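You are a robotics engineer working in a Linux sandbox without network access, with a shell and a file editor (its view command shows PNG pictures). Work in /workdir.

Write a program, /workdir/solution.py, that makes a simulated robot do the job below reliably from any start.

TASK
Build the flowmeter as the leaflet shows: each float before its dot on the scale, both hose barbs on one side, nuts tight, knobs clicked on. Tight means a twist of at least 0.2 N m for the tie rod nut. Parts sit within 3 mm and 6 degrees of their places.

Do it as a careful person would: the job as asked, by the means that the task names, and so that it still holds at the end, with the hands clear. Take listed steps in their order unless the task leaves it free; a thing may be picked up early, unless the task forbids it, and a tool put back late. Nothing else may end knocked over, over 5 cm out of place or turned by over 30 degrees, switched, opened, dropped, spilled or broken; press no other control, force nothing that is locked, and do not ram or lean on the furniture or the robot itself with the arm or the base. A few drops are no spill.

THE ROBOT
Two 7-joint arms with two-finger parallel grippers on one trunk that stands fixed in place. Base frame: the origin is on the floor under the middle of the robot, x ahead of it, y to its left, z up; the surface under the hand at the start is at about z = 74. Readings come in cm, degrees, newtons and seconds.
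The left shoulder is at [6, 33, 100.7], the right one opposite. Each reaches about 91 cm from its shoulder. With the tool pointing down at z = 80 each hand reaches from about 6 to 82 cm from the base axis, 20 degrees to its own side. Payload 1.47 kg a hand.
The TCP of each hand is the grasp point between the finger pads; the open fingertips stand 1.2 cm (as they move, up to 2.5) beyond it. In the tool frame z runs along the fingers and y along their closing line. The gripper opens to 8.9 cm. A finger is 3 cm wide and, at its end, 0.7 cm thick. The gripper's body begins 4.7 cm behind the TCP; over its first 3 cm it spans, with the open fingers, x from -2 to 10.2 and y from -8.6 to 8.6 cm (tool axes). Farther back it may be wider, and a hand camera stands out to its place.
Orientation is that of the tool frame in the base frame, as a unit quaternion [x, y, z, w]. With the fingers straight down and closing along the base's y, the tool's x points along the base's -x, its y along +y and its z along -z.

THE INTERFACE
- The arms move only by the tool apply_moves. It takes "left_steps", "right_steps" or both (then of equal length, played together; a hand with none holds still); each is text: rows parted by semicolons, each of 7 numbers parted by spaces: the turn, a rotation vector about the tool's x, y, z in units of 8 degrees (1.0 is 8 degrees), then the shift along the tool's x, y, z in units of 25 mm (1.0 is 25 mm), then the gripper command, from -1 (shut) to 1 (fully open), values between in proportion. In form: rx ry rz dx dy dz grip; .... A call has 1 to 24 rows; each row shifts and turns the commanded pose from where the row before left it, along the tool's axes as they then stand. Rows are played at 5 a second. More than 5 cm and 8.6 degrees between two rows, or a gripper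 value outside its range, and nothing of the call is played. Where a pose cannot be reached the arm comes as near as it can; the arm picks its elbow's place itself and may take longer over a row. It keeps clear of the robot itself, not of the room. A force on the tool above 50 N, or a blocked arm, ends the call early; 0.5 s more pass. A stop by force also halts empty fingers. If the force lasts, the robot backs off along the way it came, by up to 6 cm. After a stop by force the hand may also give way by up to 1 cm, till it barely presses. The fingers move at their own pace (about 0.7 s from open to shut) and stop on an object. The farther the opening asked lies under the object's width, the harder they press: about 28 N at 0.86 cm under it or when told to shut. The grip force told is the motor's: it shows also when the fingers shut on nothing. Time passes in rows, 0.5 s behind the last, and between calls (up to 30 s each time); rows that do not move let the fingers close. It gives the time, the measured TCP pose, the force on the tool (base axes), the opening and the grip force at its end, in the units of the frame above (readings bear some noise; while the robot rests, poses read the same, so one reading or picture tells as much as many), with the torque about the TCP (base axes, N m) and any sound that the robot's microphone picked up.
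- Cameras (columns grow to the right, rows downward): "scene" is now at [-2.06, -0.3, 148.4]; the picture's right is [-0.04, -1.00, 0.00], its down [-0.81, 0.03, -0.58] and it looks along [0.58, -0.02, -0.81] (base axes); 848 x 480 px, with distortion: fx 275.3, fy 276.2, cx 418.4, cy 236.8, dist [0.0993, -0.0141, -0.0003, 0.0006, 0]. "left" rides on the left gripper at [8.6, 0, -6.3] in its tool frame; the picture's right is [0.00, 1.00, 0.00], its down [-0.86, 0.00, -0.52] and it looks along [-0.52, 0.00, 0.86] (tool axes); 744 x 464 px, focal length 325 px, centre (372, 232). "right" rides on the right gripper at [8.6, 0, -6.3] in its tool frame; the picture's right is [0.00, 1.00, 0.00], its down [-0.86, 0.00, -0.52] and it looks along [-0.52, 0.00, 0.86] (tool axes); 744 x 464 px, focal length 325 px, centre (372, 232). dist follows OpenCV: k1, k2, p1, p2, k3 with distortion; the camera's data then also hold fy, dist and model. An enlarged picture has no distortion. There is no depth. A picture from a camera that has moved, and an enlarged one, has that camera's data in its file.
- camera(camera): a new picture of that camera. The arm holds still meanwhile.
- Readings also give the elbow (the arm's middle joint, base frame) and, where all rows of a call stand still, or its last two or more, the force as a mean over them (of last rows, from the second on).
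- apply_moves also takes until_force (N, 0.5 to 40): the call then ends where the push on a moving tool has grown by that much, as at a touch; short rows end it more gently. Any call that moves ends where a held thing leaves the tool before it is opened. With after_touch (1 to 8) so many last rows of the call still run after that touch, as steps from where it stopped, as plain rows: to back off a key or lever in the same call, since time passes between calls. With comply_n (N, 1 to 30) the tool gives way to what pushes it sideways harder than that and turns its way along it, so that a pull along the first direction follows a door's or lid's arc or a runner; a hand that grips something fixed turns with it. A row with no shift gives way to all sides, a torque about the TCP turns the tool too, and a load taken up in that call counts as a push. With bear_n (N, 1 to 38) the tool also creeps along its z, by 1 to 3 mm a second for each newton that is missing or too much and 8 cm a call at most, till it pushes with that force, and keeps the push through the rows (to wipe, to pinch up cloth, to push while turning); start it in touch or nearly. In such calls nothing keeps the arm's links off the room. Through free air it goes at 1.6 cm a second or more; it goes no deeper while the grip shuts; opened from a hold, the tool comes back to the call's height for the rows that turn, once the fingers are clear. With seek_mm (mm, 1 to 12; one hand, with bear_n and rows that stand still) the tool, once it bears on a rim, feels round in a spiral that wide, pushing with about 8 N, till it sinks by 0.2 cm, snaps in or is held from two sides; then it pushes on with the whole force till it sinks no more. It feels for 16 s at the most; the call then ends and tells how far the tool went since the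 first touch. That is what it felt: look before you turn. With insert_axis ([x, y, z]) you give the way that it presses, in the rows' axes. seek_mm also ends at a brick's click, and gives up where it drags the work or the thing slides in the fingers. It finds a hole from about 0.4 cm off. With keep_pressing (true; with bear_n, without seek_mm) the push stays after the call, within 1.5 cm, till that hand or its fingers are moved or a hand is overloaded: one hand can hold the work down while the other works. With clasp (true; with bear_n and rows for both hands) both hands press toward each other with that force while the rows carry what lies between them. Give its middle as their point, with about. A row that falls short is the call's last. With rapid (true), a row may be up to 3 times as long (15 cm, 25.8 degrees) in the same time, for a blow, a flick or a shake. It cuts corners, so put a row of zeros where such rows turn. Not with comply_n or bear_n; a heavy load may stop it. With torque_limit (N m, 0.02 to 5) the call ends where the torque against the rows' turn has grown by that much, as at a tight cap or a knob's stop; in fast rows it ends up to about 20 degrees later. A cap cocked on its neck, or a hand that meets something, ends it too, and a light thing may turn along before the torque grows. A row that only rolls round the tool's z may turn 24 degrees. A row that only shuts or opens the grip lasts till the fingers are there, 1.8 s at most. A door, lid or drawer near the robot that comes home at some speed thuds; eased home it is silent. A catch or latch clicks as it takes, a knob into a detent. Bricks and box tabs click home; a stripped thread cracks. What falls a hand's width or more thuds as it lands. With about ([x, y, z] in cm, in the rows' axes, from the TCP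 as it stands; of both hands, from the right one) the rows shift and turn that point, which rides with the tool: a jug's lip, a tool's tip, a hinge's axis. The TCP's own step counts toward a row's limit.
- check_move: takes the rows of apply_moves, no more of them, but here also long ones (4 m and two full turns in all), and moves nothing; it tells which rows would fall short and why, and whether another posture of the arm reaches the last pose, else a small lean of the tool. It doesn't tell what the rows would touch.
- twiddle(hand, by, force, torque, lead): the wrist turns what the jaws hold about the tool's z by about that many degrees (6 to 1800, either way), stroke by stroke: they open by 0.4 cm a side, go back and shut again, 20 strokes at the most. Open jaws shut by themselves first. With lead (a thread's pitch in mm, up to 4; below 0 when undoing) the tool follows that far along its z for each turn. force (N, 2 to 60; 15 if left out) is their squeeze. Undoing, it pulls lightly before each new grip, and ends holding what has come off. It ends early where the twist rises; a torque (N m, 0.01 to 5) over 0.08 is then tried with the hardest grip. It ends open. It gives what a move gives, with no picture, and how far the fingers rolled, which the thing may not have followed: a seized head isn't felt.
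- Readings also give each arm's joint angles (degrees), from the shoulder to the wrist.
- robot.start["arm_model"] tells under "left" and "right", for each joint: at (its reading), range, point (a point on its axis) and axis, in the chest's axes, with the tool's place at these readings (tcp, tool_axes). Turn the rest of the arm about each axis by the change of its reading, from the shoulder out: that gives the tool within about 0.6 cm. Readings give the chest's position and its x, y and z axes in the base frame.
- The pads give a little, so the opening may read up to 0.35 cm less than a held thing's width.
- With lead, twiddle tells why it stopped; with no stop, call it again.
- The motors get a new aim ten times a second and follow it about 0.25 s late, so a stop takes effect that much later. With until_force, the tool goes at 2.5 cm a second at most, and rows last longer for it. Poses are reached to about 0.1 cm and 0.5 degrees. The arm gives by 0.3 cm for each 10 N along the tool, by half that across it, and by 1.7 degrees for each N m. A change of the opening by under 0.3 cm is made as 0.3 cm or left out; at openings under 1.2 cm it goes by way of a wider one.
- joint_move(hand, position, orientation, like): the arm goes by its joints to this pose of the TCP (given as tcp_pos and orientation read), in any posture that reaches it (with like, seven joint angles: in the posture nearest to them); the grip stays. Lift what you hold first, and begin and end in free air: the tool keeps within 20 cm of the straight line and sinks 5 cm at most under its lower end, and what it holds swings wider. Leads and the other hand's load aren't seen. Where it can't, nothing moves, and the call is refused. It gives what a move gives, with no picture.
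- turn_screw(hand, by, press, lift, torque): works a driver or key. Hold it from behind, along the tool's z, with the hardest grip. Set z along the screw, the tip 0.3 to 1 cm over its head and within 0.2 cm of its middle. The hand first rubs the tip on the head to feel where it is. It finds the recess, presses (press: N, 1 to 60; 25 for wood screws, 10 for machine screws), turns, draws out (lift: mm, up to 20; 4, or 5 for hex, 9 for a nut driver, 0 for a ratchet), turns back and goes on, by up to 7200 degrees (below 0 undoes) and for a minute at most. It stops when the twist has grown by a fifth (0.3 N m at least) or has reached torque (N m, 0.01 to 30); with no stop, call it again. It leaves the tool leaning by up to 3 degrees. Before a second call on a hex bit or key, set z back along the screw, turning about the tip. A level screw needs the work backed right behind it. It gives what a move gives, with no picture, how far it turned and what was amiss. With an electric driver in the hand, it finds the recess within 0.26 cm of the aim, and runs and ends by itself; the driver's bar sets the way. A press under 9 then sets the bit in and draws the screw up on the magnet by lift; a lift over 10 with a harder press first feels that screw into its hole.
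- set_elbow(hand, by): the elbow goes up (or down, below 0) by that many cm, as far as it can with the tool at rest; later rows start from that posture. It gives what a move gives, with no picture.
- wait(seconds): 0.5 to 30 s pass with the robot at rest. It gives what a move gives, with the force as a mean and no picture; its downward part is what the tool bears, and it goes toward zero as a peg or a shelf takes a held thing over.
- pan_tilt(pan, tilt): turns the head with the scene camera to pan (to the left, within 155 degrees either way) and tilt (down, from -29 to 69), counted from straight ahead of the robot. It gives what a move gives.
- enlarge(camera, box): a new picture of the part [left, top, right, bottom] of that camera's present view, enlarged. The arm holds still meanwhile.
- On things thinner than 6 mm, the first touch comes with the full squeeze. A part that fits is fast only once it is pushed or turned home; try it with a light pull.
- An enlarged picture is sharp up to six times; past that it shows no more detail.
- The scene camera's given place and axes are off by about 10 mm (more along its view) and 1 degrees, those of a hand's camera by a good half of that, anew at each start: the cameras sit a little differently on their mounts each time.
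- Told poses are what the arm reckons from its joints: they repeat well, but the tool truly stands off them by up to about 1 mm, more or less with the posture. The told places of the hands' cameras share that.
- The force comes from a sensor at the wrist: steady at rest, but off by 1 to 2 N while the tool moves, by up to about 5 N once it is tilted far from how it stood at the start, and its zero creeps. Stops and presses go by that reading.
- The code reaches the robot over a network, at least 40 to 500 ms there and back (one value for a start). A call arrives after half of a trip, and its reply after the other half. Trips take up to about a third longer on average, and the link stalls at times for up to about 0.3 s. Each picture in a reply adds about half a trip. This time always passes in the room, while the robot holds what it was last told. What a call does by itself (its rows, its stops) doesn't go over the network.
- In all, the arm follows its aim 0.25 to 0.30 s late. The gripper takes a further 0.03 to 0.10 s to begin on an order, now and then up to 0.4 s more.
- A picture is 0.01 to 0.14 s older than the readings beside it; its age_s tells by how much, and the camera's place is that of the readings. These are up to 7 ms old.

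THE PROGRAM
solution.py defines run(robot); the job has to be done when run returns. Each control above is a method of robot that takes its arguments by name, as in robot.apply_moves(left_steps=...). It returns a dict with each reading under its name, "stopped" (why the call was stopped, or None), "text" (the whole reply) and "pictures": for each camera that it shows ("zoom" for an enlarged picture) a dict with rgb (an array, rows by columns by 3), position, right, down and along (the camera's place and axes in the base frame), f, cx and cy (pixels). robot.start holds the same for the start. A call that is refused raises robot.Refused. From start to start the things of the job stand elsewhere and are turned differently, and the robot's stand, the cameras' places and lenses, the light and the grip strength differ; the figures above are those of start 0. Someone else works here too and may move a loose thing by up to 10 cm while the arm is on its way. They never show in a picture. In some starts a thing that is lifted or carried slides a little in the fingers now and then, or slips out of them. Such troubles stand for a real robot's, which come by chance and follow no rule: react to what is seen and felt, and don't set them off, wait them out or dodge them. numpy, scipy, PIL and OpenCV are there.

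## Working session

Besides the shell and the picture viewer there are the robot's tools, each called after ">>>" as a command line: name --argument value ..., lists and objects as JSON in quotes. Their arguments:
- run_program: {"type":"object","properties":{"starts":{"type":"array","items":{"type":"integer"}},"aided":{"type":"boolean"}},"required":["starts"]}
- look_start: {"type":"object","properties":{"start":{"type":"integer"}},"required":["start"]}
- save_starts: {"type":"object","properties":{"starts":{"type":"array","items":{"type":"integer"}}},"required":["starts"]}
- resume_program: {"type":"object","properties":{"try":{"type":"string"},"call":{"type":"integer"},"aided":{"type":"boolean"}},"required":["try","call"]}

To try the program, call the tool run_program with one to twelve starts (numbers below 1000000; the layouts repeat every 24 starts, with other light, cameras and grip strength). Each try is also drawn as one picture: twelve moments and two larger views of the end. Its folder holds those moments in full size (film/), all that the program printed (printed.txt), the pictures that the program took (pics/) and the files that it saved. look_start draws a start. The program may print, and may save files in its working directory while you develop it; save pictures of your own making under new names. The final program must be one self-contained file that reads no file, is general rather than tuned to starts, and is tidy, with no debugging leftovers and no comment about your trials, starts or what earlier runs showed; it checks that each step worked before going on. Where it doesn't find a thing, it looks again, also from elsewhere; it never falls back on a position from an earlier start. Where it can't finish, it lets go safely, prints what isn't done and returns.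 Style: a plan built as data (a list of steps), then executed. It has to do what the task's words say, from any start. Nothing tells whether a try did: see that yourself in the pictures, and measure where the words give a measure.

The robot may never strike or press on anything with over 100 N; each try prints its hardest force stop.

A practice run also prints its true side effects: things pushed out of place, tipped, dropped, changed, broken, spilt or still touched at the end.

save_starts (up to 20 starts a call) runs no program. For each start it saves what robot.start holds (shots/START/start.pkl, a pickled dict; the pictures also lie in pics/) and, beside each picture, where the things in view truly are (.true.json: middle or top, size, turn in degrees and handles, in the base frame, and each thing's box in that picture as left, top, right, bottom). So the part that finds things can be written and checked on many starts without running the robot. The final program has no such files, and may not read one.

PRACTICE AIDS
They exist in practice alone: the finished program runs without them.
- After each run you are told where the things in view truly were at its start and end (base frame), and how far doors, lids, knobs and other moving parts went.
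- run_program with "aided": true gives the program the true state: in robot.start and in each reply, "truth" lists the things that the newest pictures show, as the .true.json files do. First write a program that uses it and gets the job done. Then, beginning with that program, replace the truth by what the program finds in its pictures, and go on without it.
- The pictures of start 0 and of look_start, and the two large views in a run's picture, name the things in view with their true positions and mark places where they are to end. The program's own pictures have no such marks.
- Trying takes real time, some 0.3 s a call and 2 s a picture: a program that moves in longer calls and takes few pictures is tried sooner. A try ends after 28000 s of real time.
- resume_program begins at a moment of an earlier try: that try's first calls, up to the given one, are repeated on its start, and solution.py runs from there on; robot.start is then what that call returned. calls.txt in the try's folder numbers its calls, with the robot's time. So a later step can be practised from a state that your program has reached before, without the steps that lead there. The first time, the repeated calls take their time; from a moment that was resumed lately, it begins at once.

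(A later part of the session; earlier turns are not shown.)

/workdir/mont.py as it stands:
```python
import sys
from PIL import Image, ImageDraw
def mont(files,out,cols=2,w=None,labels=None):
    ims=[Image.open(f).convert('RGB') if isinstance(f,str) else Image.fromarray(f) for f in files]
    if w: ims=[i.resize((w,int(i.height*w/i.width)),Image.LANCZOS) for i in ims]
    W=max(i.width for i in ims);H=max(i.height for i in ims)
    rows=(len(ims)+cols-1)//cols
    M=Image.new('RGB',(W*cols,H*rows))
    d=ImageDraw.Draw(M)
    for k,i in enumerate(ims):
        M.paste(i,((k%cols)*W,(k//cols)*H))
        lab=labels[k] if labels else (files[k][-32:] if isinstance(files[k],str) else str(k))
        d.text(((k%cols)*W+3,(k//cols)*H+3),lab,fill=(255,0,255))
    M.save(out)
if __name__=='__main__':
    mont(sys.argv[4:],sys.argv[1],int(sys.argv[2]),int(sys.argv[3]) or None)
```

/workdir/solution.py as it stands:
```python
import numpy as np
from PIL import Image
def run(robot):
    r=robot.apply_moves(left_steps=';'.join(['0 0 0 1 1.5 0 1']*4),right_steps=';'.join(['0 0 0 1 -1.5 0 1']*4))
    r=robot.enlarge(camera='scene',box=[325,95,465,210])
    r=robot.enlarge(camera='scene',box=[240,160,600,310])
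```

View /workdir/tmp/a.png

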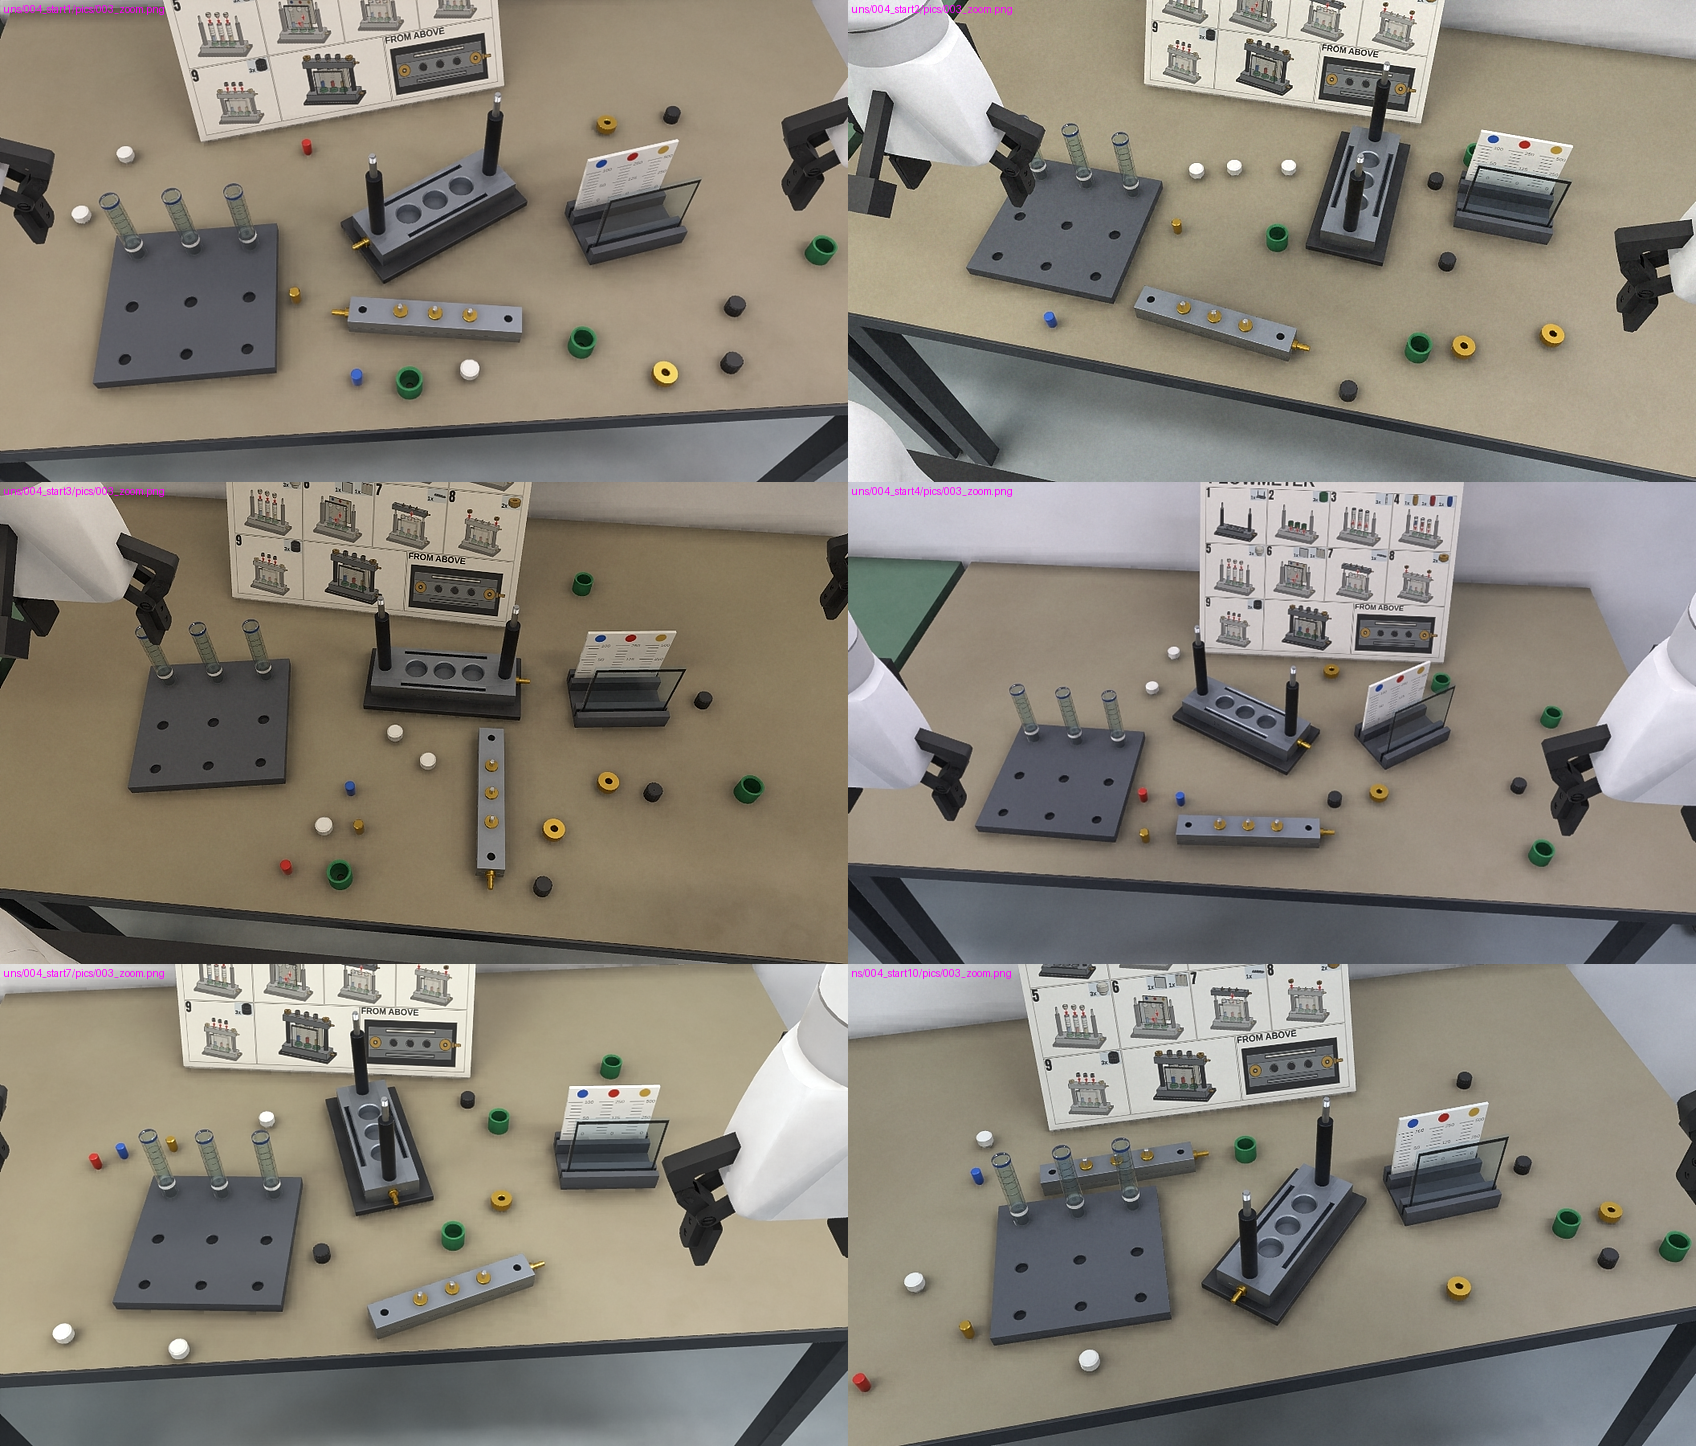

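View /workdir/tmp/b.png

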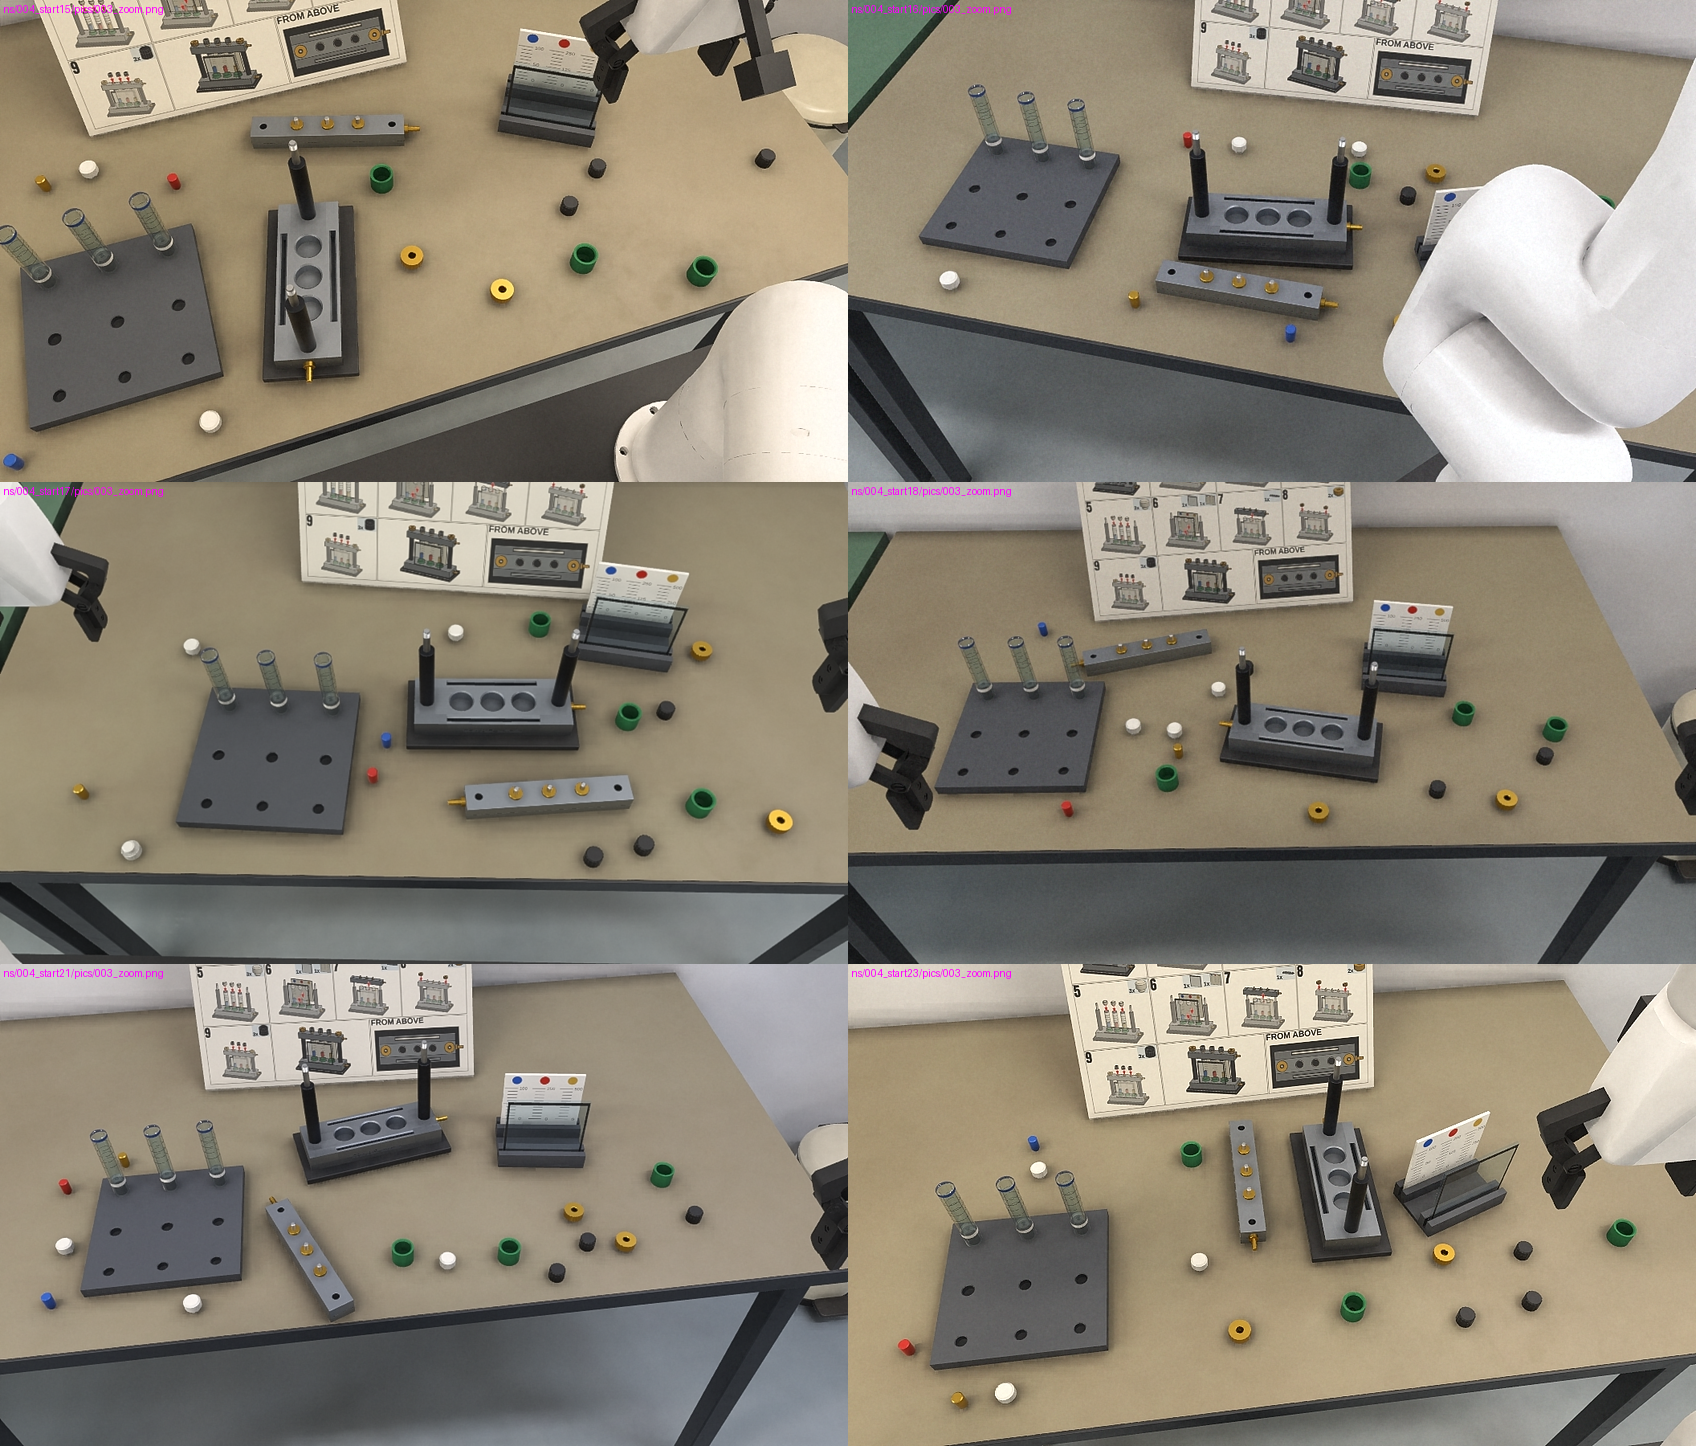

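View /workdir/tmp/c.png

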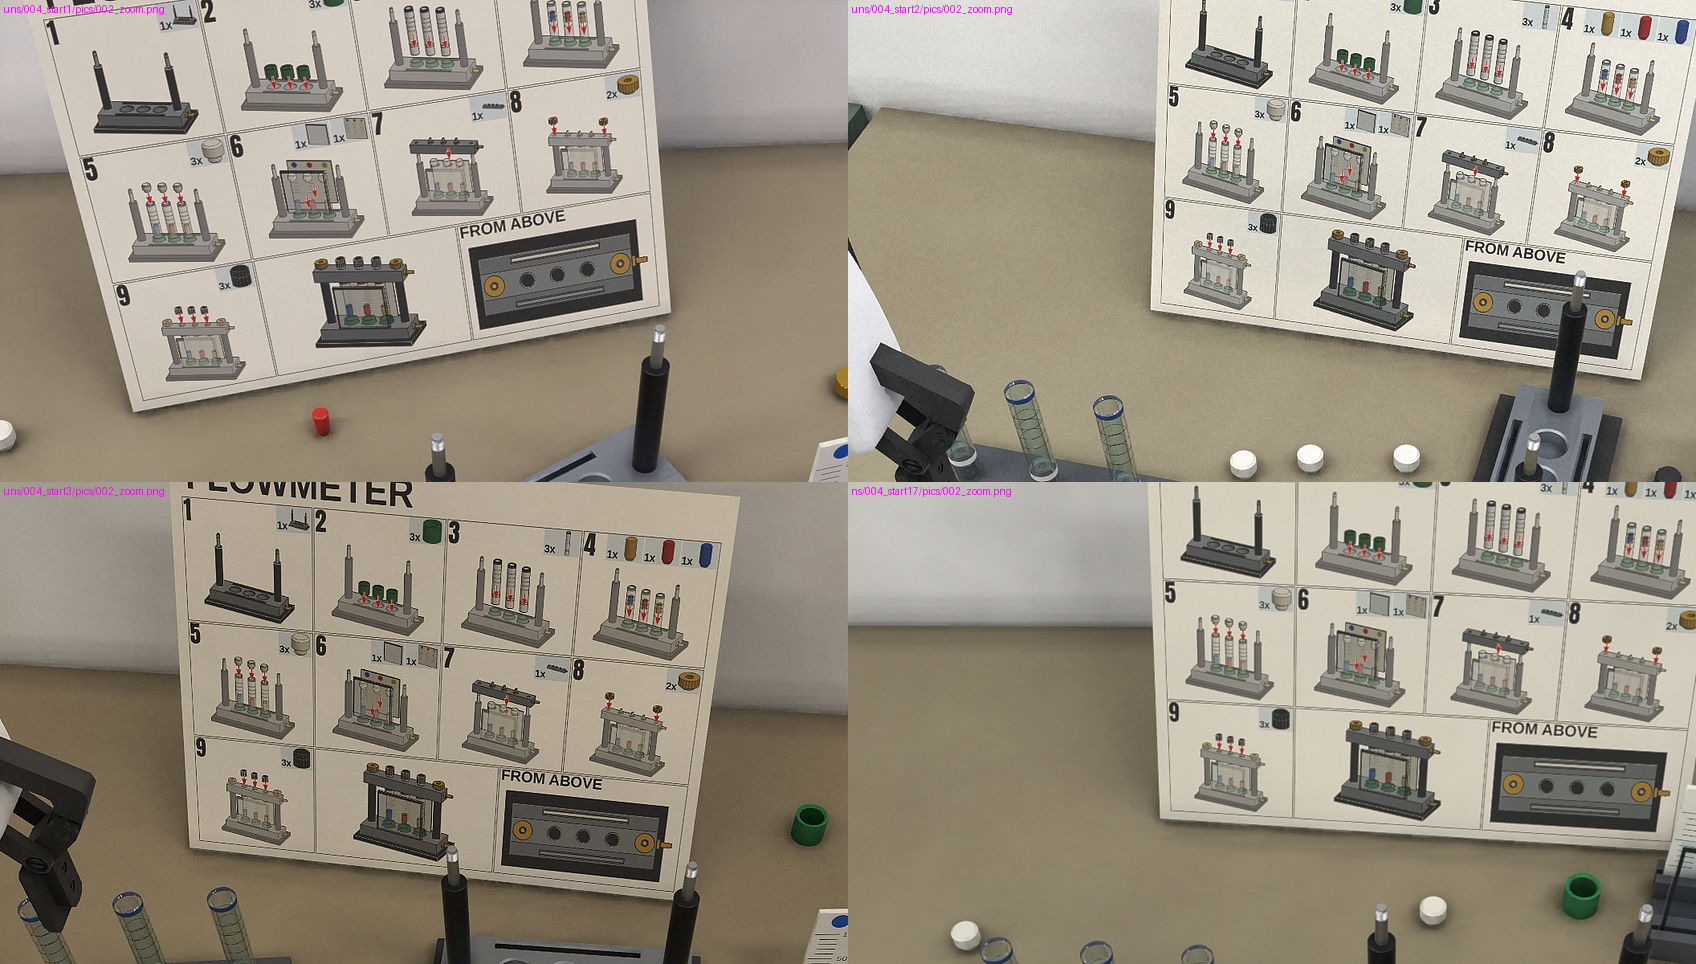

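```bash
cd /workdir; mkdir -p dev; cat > dev/lib.py <<'E'
import numpy as np, pickle
from scipy.spatial.transform import Rotation as Rot
Z=np.array([0,0,1.])
def rz(a): return Rot.from_euler('z',a,degrees=True).as_matrix()
def down(yaw=0,tilt=0,roll=0):
    """yaw 0: camera toward the robot; tilt>0: fingers point away from the camera side"""
    return rz(yaw)@np.diag([-1,1,-1.])@Rot.from_euler('y',-tilt,degrees=True).as_matrix()@Rot.from_euler('x',roll,degrees=True).as_matrix()
class Dev:
    def __init__(s,robot):
        s.r=robot; s.st=dict(robot.start); s.g={h:float(np.clip(s.st[h+'_width']/8.87*2-1,-1,1)) for h in('left','right')}; s.n=0; s.log=[]
    def upd(s,r):
        s.st.update(r); return r
    def pose(s,h): return np.array(s.st[h+'_tcp_pos']),Rot.from_quat(s.st[h+'_orientation']).as_matrix()
    def rows(s,h,p,R,step=4.5,ang=8,g=None):
        p0,R0=s.pose(h)
        if R is None: R=R0
        p=np.array(p,float)
        rv=Rot.from_matrix(R0.T@R).as_rotvec(degrees=True)
        n=int(max(1,np.ceil(np.linalg.norm(p-p0)/step),np.ceil(np.linalg.norm(rv)/ang)))
        out=[];Rk=R0
        for k in range(n):
            d=Rk.T@(p-p0)/n
            out.append(list(rv/n/8)+list(d/2.5)+[s.g[h]])
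            Rk=Rk@Rot.from_rotvec(rv/n,degrees=True).as_matrix()
        return out
    def play(s,h,rows,**kw):
        for i in range(0,len(rows),24):
            r=s.upd(s.r.apply_moves(**{h+'_steps':';'.join(' '.join('%.5f'%v for v in row) for row in rows[i:i+24])},**kw))
            if r['stopped']: print('STOP',r['stopped']); break
        return r
    def go(s,h,p,R=None,step=4.5,ang=8,w=None,**kw):
        if w is not None: s.g[h]=w/8.87*2-1
        r=s.play(h,s.rows(h,p,R,step,ang),**kw)
        e=np.linalg.norm(s.pose(h)[0]-p)
        if e>0.3 and not kw: print('short',h,np.round(p,1),s.pose(h)[0],r['text'][:200])
        return r
    def by(s,h,d,**kw): return s.go(h,s.pose(h)[0]+d,**kw)
    def grip(s,h,w):
        s.g[h]=float(np.clip(w/8.87*2-1,-1,1)); return s.play(h,[[0]*6+[s.g[h]]])
    def pic(s,c,box=None,name=None):
        r=s.r.camera(camera=c) if box is None else s.r.enlarge(camera=c,box=[int(round(b)) for b in box])
        p=r['pictures'][c if box is None else 'zoom']
        s.log.append(dict(cam=c,name=name,box=box,pic=p,state={k:v for k,v in s.st.items() if k not in('pictures','text','arm_model')}))
        return p
    def px(s,h,P):
        p,R=s.pose(h); q=R.T@(np.array(P)-p)-[8.6,0,-6.3]
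        z=q@[-0.517,0,0.856]
        return np.array([372+325.4*q[1]/z,232+325.4*(q@[-0.856,0,-0.517])/z]),z
    def zoom(s,h,P,size,name=None):
        c,z=s.px(h,P); hh=max(size*325.4/z/2,39); hw=hh*744/464
        c=np.clip(c,[hw,hh],[744-hw,464-hh])
        return s.pic(h,[c[0]-hw,c[1]-hh,c[0]+hw,c[1]+hh],name)
    def aim(s,h,P,d,R):
        """TCP so that the camera looks at P from d"""
        return np.array(P)-R@(np.array([8.6,0,-6.3])+d*np.array([-0.517,0,0.856]))
    def save(s): pickle.dump(s.log,open('log.pkl','wb'))
    def brief(s,h,tag=''):
        t=s.st; print(tag,'t%.1f'%t['time_s'],t[h+'_tcp_pos'],'F',t[h+'_force'],'M',t[h+'_moment'],'w',t[h+'_width'],'gf',t[h+'_gripper_force'],t['stopped'],[l for l in t['text'].split('\n') if not l.startswith(('left','right','time_s','chest','head'))])
E
cat > dev/e1.py <<'E'
def run(robot):
    d=Dev(robot)
    d.go('right',[35,-40,105],down())
    L='left'
    def look(h,P,dist,R,size,name):
        p=d.aim(h,P,dist,R)
        d.go(h,[*d.pose(h)[0][:2],max(100,d.pose(h)[0][2])]); d.go(h,[p[0],p[1],max(p[2],100)],R); d.go(h,p,R)
        d.zoom(h,P,size,name)
    look(L,[35.4,19.1,74.9],17,down(0,20),4,'stop')
    d.zoom(L,[40.9,15.5,74.6],4,'float')
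    look(L,[51.4,14.8,75.1],24,down(0,-20),4,'cup')
    look(L,[55,27.5,80.7],24,down(0,35),13,'tubes')
    d.zoom(L,[55,27.5,85],4,'tubetop');d.zoom(L,[55,27.5,77],5,'tubebot')
    look(L,[40.7,-.5,76],22,down(0,20),14,'block')
    d.zoom(L,[40.7,-.5,77],4,'stem')
    look(L,[53.4,-3,78],33,down(0,-25),16,'base top')
    look(L,[53.4,-3,82],33,down(0,35),20,'base side')
    d.zoom(L,[52.4,4.4,89],5,'rod')
    d.go(L,[35,30,105],down())
    H='right'
    look(H,[51.5,-24,80],26,down(20,20),16,'plates')
    look(H,[34,-27.5,75],17,down(0,20),5,'knob')
    look(H,[57,-52,75],17,down(0,20),6,'nut')
    d.pic(H)
    d.save()
E
cat dev/lib.py dev/e1.py > solution.py
```

```text
(no output)
```

>>> run_program --starts '[0]' --aided true

```text
start 0: the program ran to its end; ended at 49 s after 44 calls; force stops 0; side effects: none; picture: runs/005_start0/film.png
truly, at the start (base frame, cm): flowmeter base middle [53.4, -3.0, 82.2], turned 98.0 degrees; seal cup middle [51.4, 14.8, 75.1], turned 8.0 degrees; flow tube middle [55.0, 34.0, 80.7], turned -90.0 degrees; blue float middle [40.9, 15.5, 74.6], turned 176.0 degrees; float stop middle [43.8, 42.3, 74.9], turned 173.0 degrees; seal cup middle [45.4, -44.9, 75.1], turned -74.0 degrees; flow tube middle [55.0, 27.5, 80.7], turned -90.0 degrees; red float middle [66.9, 10.1, 75.1], turned 125.0 degrees; float stop middle [35.4, 19.1, 74.9], turned -151.0 degrees; seal cup middle [74.4, -32.5, 75.1], turned -170.0 degrees; flow tube middle [55.0, 21.0, 80.7], turned -90.0 degrees; gold float middle [64.9, 17.5, 75.1], turned 0.0 degrees; float stop middle [63.9, 28.5, 74.9], turned -160.0 degrees; scale plate middle [51.5, -24.0, 79.9], turned -61.0 degrees; tube guard middle [46.6, -26.7, 79.9],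 turned -61.0 degrees; valve block middle [40.7, -0.5, 75.9], turned -94.0 degrees
truly, at the end (base frame, cm): flowmeter base middle [53.4, -3.0, 82.2], turned 98.0 degrees; seal cup middle [51.4, 14.8, 75.1], turned 8.0 degrees; flow tube middle [55.0, 34.0, 80.7], turned -90.0 degrees; blue float middle [40.9, 15.5, 74.6], turned 176.0 degrees; float stop middle [43.8, 42.3, 74.9], turned 173.0 degrees; seal cup middle [45.4, -44.9, 75.1], turned -74.0 degrees; flow tube middle [55.0, 27.5, 80.7], turned -90.0 degrees; red float middle [66.9, 10.1, 75.1], turned 125.0 degrees; float stop middle [35.4, 19.1, 74.9], turned -151.0 degrees; seal cup middle [74.4, -32.5, 75.1], turned -170.0 degrees; flow tube middle [55.0, 21.0, 80.7], turned -90.0 degrees; gold float middle [64.9, 17.5, 75.1], turned 0.0 degrees; float stop middle [63.9, 28.5, 74.9], turned -160.0 degrees; scale plate middle [51.5, -24.0, 79.9], turned -61.0 degrees; tube guard middle [46.6, -26.7, 79.9], turned -61.0 degrees; valve block middle [40.7, -0.5, 75.9], turned -94.0 degrees
short left [ 55.   -3.  101.5] [ 53.13  -2.86 101.45] time_s: 27.0
left_tcp_pos: [53.13, -2.86, 101.45]
left_orientation: [0.001, 0.983, 0.0, -0.182]
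left_force: [-0.2, 0.5, 0.0]
left_moment: [-0.07, -0.03, 0.02]
left_width: 8.87
left_gripper_force: 0.0

short left [ 55.   -3.  101.5] [ 53.25  -2.82 101.37] time_s: 27.8
left_tcp_pos: [53.25, -2.82, 101.37]
left_orientation: [0.001, 0.983, -0.001, -0.186]
left_force: [-0.6, 0.5, -1.2]
left_moment: [-0.07, -0.04, 0.04]
left_width: 8.87
left_gripper_force:
```

```bash
cd /workdir; ls runs/005_start0 runs/005_start0/pics | tr '\n' ' '; f=($(ls runs/005_start0/pics/*zoom.png)); python3 mont.py tmp/a.png 2 0 ${f[@]:0:8};python3 mont.py tmp/b.png 2 0 ${f[@]:8:6}
```

```text
runs/005_start0: calls.txt film film.png log.pkl pics printed.txt solution.py  runs/005_start0/pics: 000_left.json 000_left.png 000_right.json 000_right.png 000_scene.json 000_scene.png 006_zoom.json 006_zoom.png 007_zoom.json 007_zoom.png 012_zoom.json 012_zoom.png 016_zoom.json 016_zoom.png 017_zoom.json 017_zoom.png 018_zoom.json 018_zoom.png 024_zoom.json 024_zoom.png 025_zoom.json 025_zoom.png 030_zoom.json 030_zoom.png 034_zoom.json 034_zoom.png 035_zoom.json 035_zoom.png 041_zoom.json 041_zoom.png 046_zoom.json 046_zoom.png 051_zoom.json 051_zoom.png 052_right.json 052_right.png 
```

View /workdir/tmp/a.png

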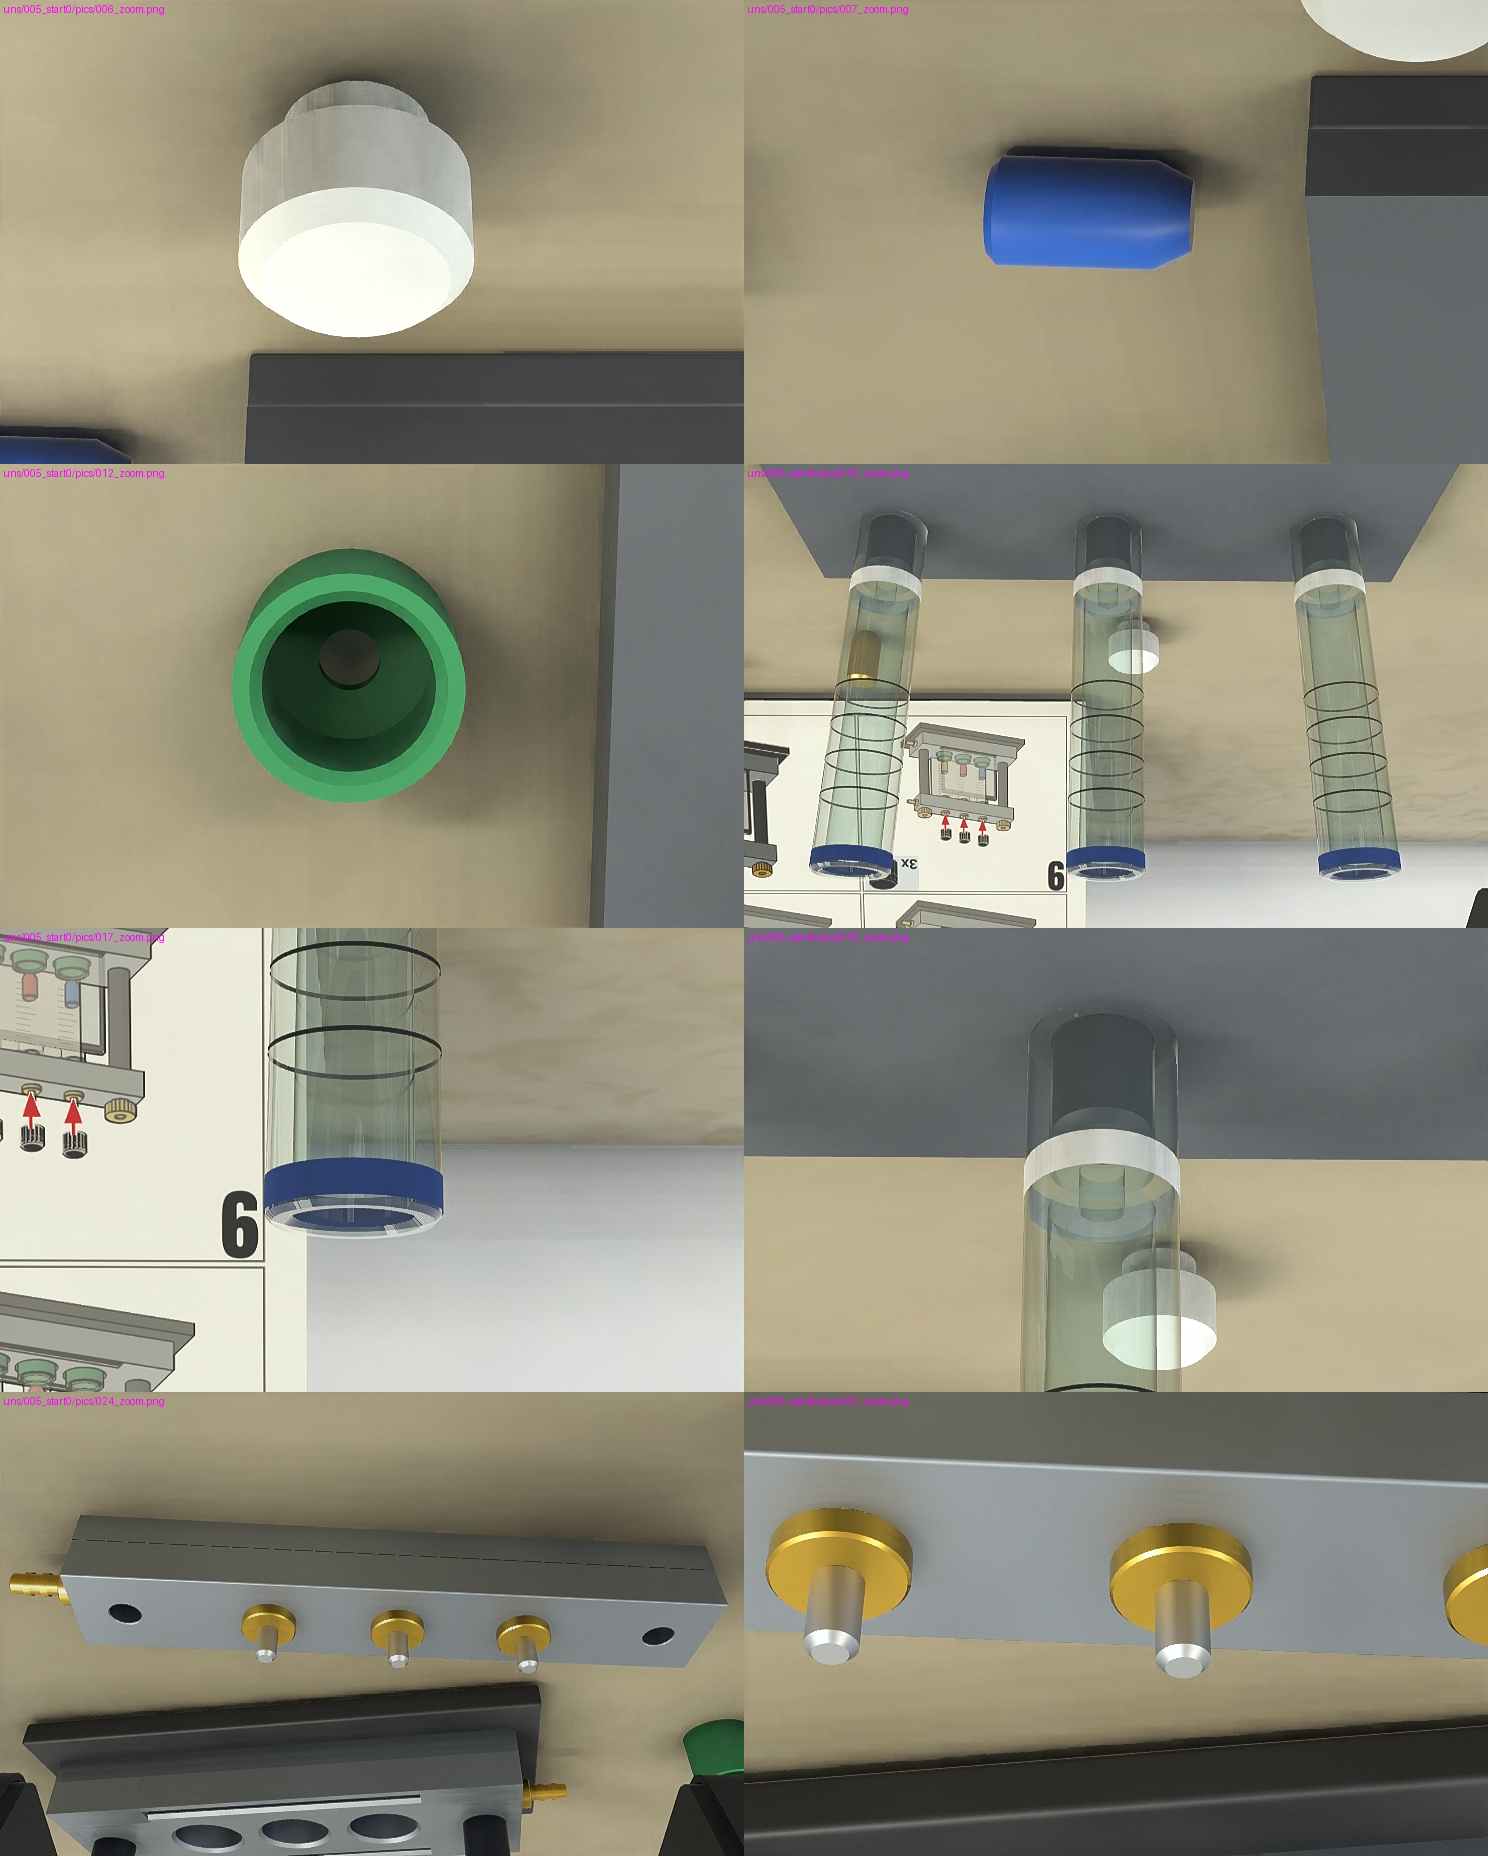

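View /workdir/tmp/b.png

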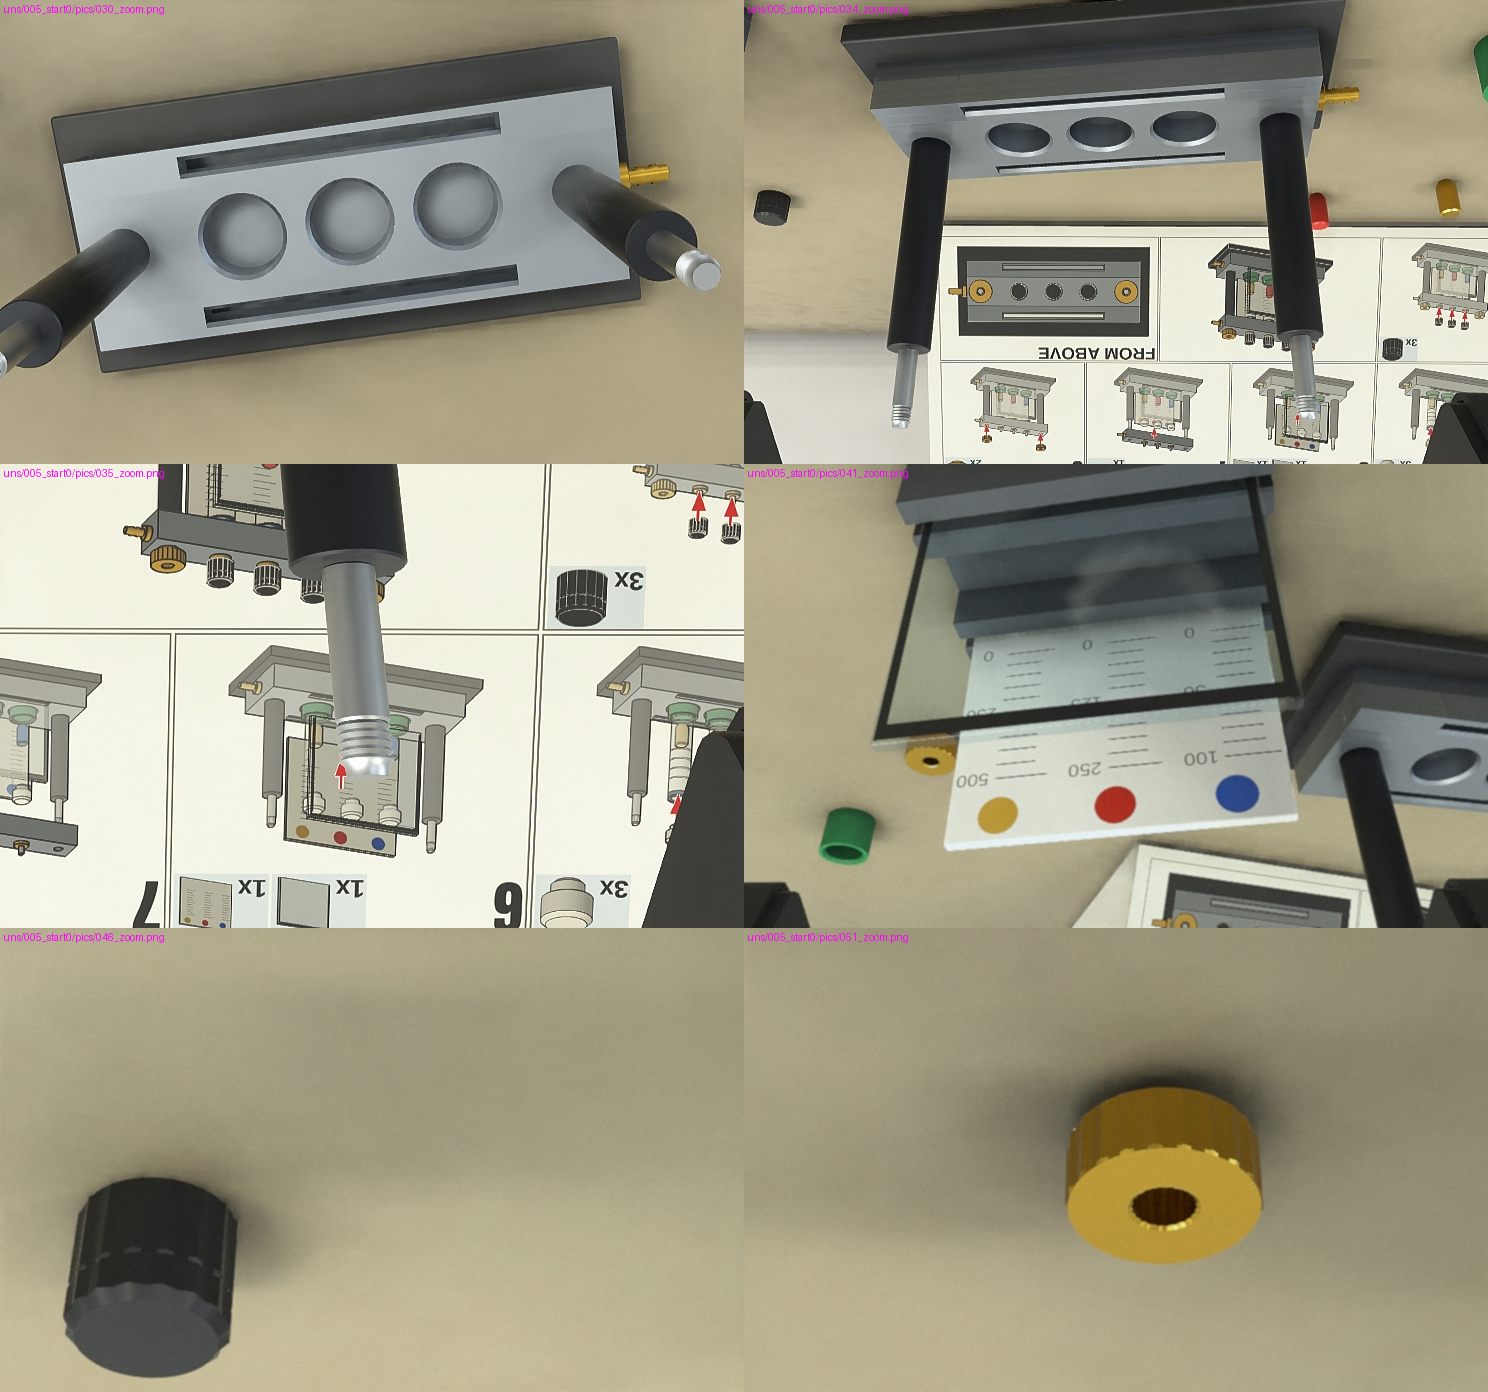

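```bash
cd /workdir; cat > dev/e2.py <<'E'
def run(robot):
    d=Dev(robot)
    d.go('right',[35,-45,105],down())
    L='left'
    c=robot.start['pictures']['scene']
    def shot(name,size=24,back=7):
        p,R=d.pose(L); P=p-R[:,2]*back-c['position']
        x,y=P@c['right']/(P@c['along']),P@c['down']/(P@c['along'])
        u,v=c['cx']+c['f']*x,c['cy']+c['f']*y; hh=max(40,size/2*c['f']/(P@c['along']))
        d.pic('scene',[u-hh*848/480,v-hh,u+hh*848/480,v+hh],name)
    P=np.array([42,0,100.])
    v=P+[4,0,5]-c['position']; v/=np.linalg.norm(v)
    z=np.cross([0,1,0],v); z/=np.linalg.norm(z)
    if z[2]>0: z=-z
    x=-v; R=np.column_stack([x,np.cross(z,x),z])
    print(R)
    d.go(L,P,R)
    for w in (8.87,4,2,0):
        d.grip(L,w); d.brief(L); shot('front%g'%w); d.pic(L,name='own%g'%w)
    d.go(L,P,R@rz(-90)); d.brief(L)
    shot('side0'); d.grip(L,3); shot('side3')
    d.go(L,P,R@rz(-180)); d.brief(L); shot('back3')
    d.go(L,P,R@rz(-90))
    d.go(L,[40,0,100],down())
    d.go(L,[31,5,100],down())
    for w in (8.87,6,4,3,2,1.2,0):
        d.go(L,[31,5,78],down(),w=w); d.grip(L,w)
        d.go(L,[31,5,74.5],None,step=0.2,until_force=4); d.brief(L,'touch')
        d.upd(robot.wait(seconds=0.5)); d.brief(L,'   ')
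    d.by(L,[0,0,5])
    d.save()
E
cat dev/lib.py dev/e2.py > solution.py
```

```text
(no output)
```

>>> run_program --starts '[0]' --aided true

```text
start 0: the program ran to its end; ended at 68 s after 52 calls; force stops 0; side effects: none; picture: runs/006_start0/film.png
truly, at the start (base frame, cm): flowmeter base middle [53.4, -3.0, 82.2], turned 98.0 degrees; seal cup middle [51.4, 14.8, 75.1], turned 8.0 degrees; flow tube middle [55.0, 34.0, 80.7], turned -90.0 degrees; blue float middle [40.9, 15.5, 74.6], turned 176.0 degrees; float stop middle [43.8, 42.3, 74.9], turned 173.0 degrees; seal cup middle [45.4, -44.9, 75.1], turned -74.0 degrees; flow tube middle [55.0, 27.5, 80.7], turned -90.0 degrees; red float middle [66.9, 10.1, 75.1], turned 125.0 degrees; float stop middle [35.4, 19.1, 74.9], turned -151.0 degrees; seal cup middle [74.4, -32.5, 75.1], turned -170.0 degrees; flow tube middle [55.0, 21.0, 80.7], turned -90.0 degrees; gold float middle [64.9, 17.5, 75.1], turned 0.0 degrees; float stop middle [63.9, 28.5, 74.9], turned -160.0 degrees; scale plate middle [51.5, -24.0, 79.9], turned -61.0 degrees; tube guard middle [46.6, -26.7, 79.9], turned -61.0 degrees; valve block middle [40.7, -0.5, 75.9], turned -94.0 degrees
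truly, at the end (base frame, cm): flowmeter base middle [53.4, -3.0, 82.2], turned 98.0 degrees; seal cup middle [51.4, 14.8, 75.1], turned 8.0 degrees; flow tube middle [55.0, 34.0, 80.7], turned -90.0 degrees; blue float middle [40.9, 15.5, 74.6], turned 176.0 degrees; seal cup middle [45.4, -44.9, 75.1], turned -74.0 degrees; flow tube middle [55.0, 27.5, 80.7], turned -90.0 degrees; red float middle [66.9, 10.1, 75.1], turned 125.0 degrees; float stop middle [35.4, 19.1, 74.9], turned -151.0 degrees; seal cup middle [74.4, -32.5, 75.1], turned -170.0 degrees; flow tube middle [55.0, 21.0, 80.7], turned -90.0 degrees; gold float middle [64.9, 17.5, 75.1], turned 0.0 degrees; float stop middle [63.9, 28.5, 74.9], turned -160.0 degrees; scale plate middle [51.5, -24.0, 79.9], turned -61.0 degrees; tube guard middle [46.6, -26.7, 79.9], turned -61.0 degrees; valve block middle [40.7, -0.5, 75.9], turned -94.0 degrees; tie rod nut middle [57.1, -51.3, 74.7], turned -157.0 degrees
76.49] F [0.0, -0.1, 0.2] M [-0.02, 0.03, 0.0] w 3.01 gf 0.0 stopped in row 10 (left hand): the force on the tool changed by as much as was asked; the commanded pose now lies on the row's line, as far along as the tool got ["stopped in row 10 (left hand): the force on the tool changed by as much as was asked; the commanded pose now lies on the row's line, as far along as the tool got"]
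    t50.9 [31.05, 4.94, 76.49] F [0.1, 0.0, 0.0] M [0.0, 0.01, -0.01] w 3.01 gf 0.1 None []
STOP stopped in row 10 (left hand): the force on the tool changed by as much as was asked; the commanded pose now lies on the row's line, as far along as the tool got
touch t55.1 [30.95, 4.93, 76.52] F [0.3, 0.0, 0.4] M [-0.02, 0.07, -0.01] w 1.96 gf 0.0 stopped in row 10 (left hand): the force on the tool changed by as much as was asked; the commanded pose now lies on the row's line, as far along as the tool got ["stopped in row 10 (left hand): the force on the tool changed by as much as was asked; the commanded pose now lies on the row's line, as far along as the tool got"]
    t56.2 [30.94, 4.94, 76.52] F [0.5, -0.1, 0.3] M [0.01, 0.06, -0.01] w 2.0 gf 0.0 None []
STOP stopped in row 9 (left hand): the force on the tool changed by as much as was asked; the commanded pose now lies on the row's line, as far along as the tool got
touch t60.3 [31.02, 4.92, 76.49] F [0.2, -0.2, 0.4] M [0.01, 0.02, -0.01] w 1.15 gf 0.1 stopped in row 9 (left hand): the force on the tool changed by as much as was asked; the commanded pose now lies on the row's line, as far along as the tool got ["stopped in row 9 (left hand): the force on the tool changed by as much as was asked; the commanded pose now lies on the row's line, as far along as the tool got"]
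    t61.4 [31.01, 4.92, 76.5] F [0.3, 0.0, 0.3] M [0.0, 0.03, -0.01] w 1.15 gf 0.1 None []
STOP stopped in row 10 (left hand): the force on the tool changed by as much as was asked; the commanded pose now lies on the row's line, as far along as the tool got
touch t65.6 [30.99, 5.05, 76.43] F [0.1, -0.1, 0.5] M [0.0, 0.01, -0.01] w 0.0 gf 22.8 stopped in row 10 (left hand): the force on the tool changed by as much as was asked; the commanded pose now lies on the row's line, as far along as the tool got ["stopped in row 10 (left hand): the force on the tool changed by as much as was asked; the commanded pose now lies on the row's line, as far along as the tool got"]
    t66.7 [31.0, 5.04, 76.45] F [0.0, -0.1, 0.3] M [0.01, 0.0, 0.0] w 0.0 gf 22.5 None []
```

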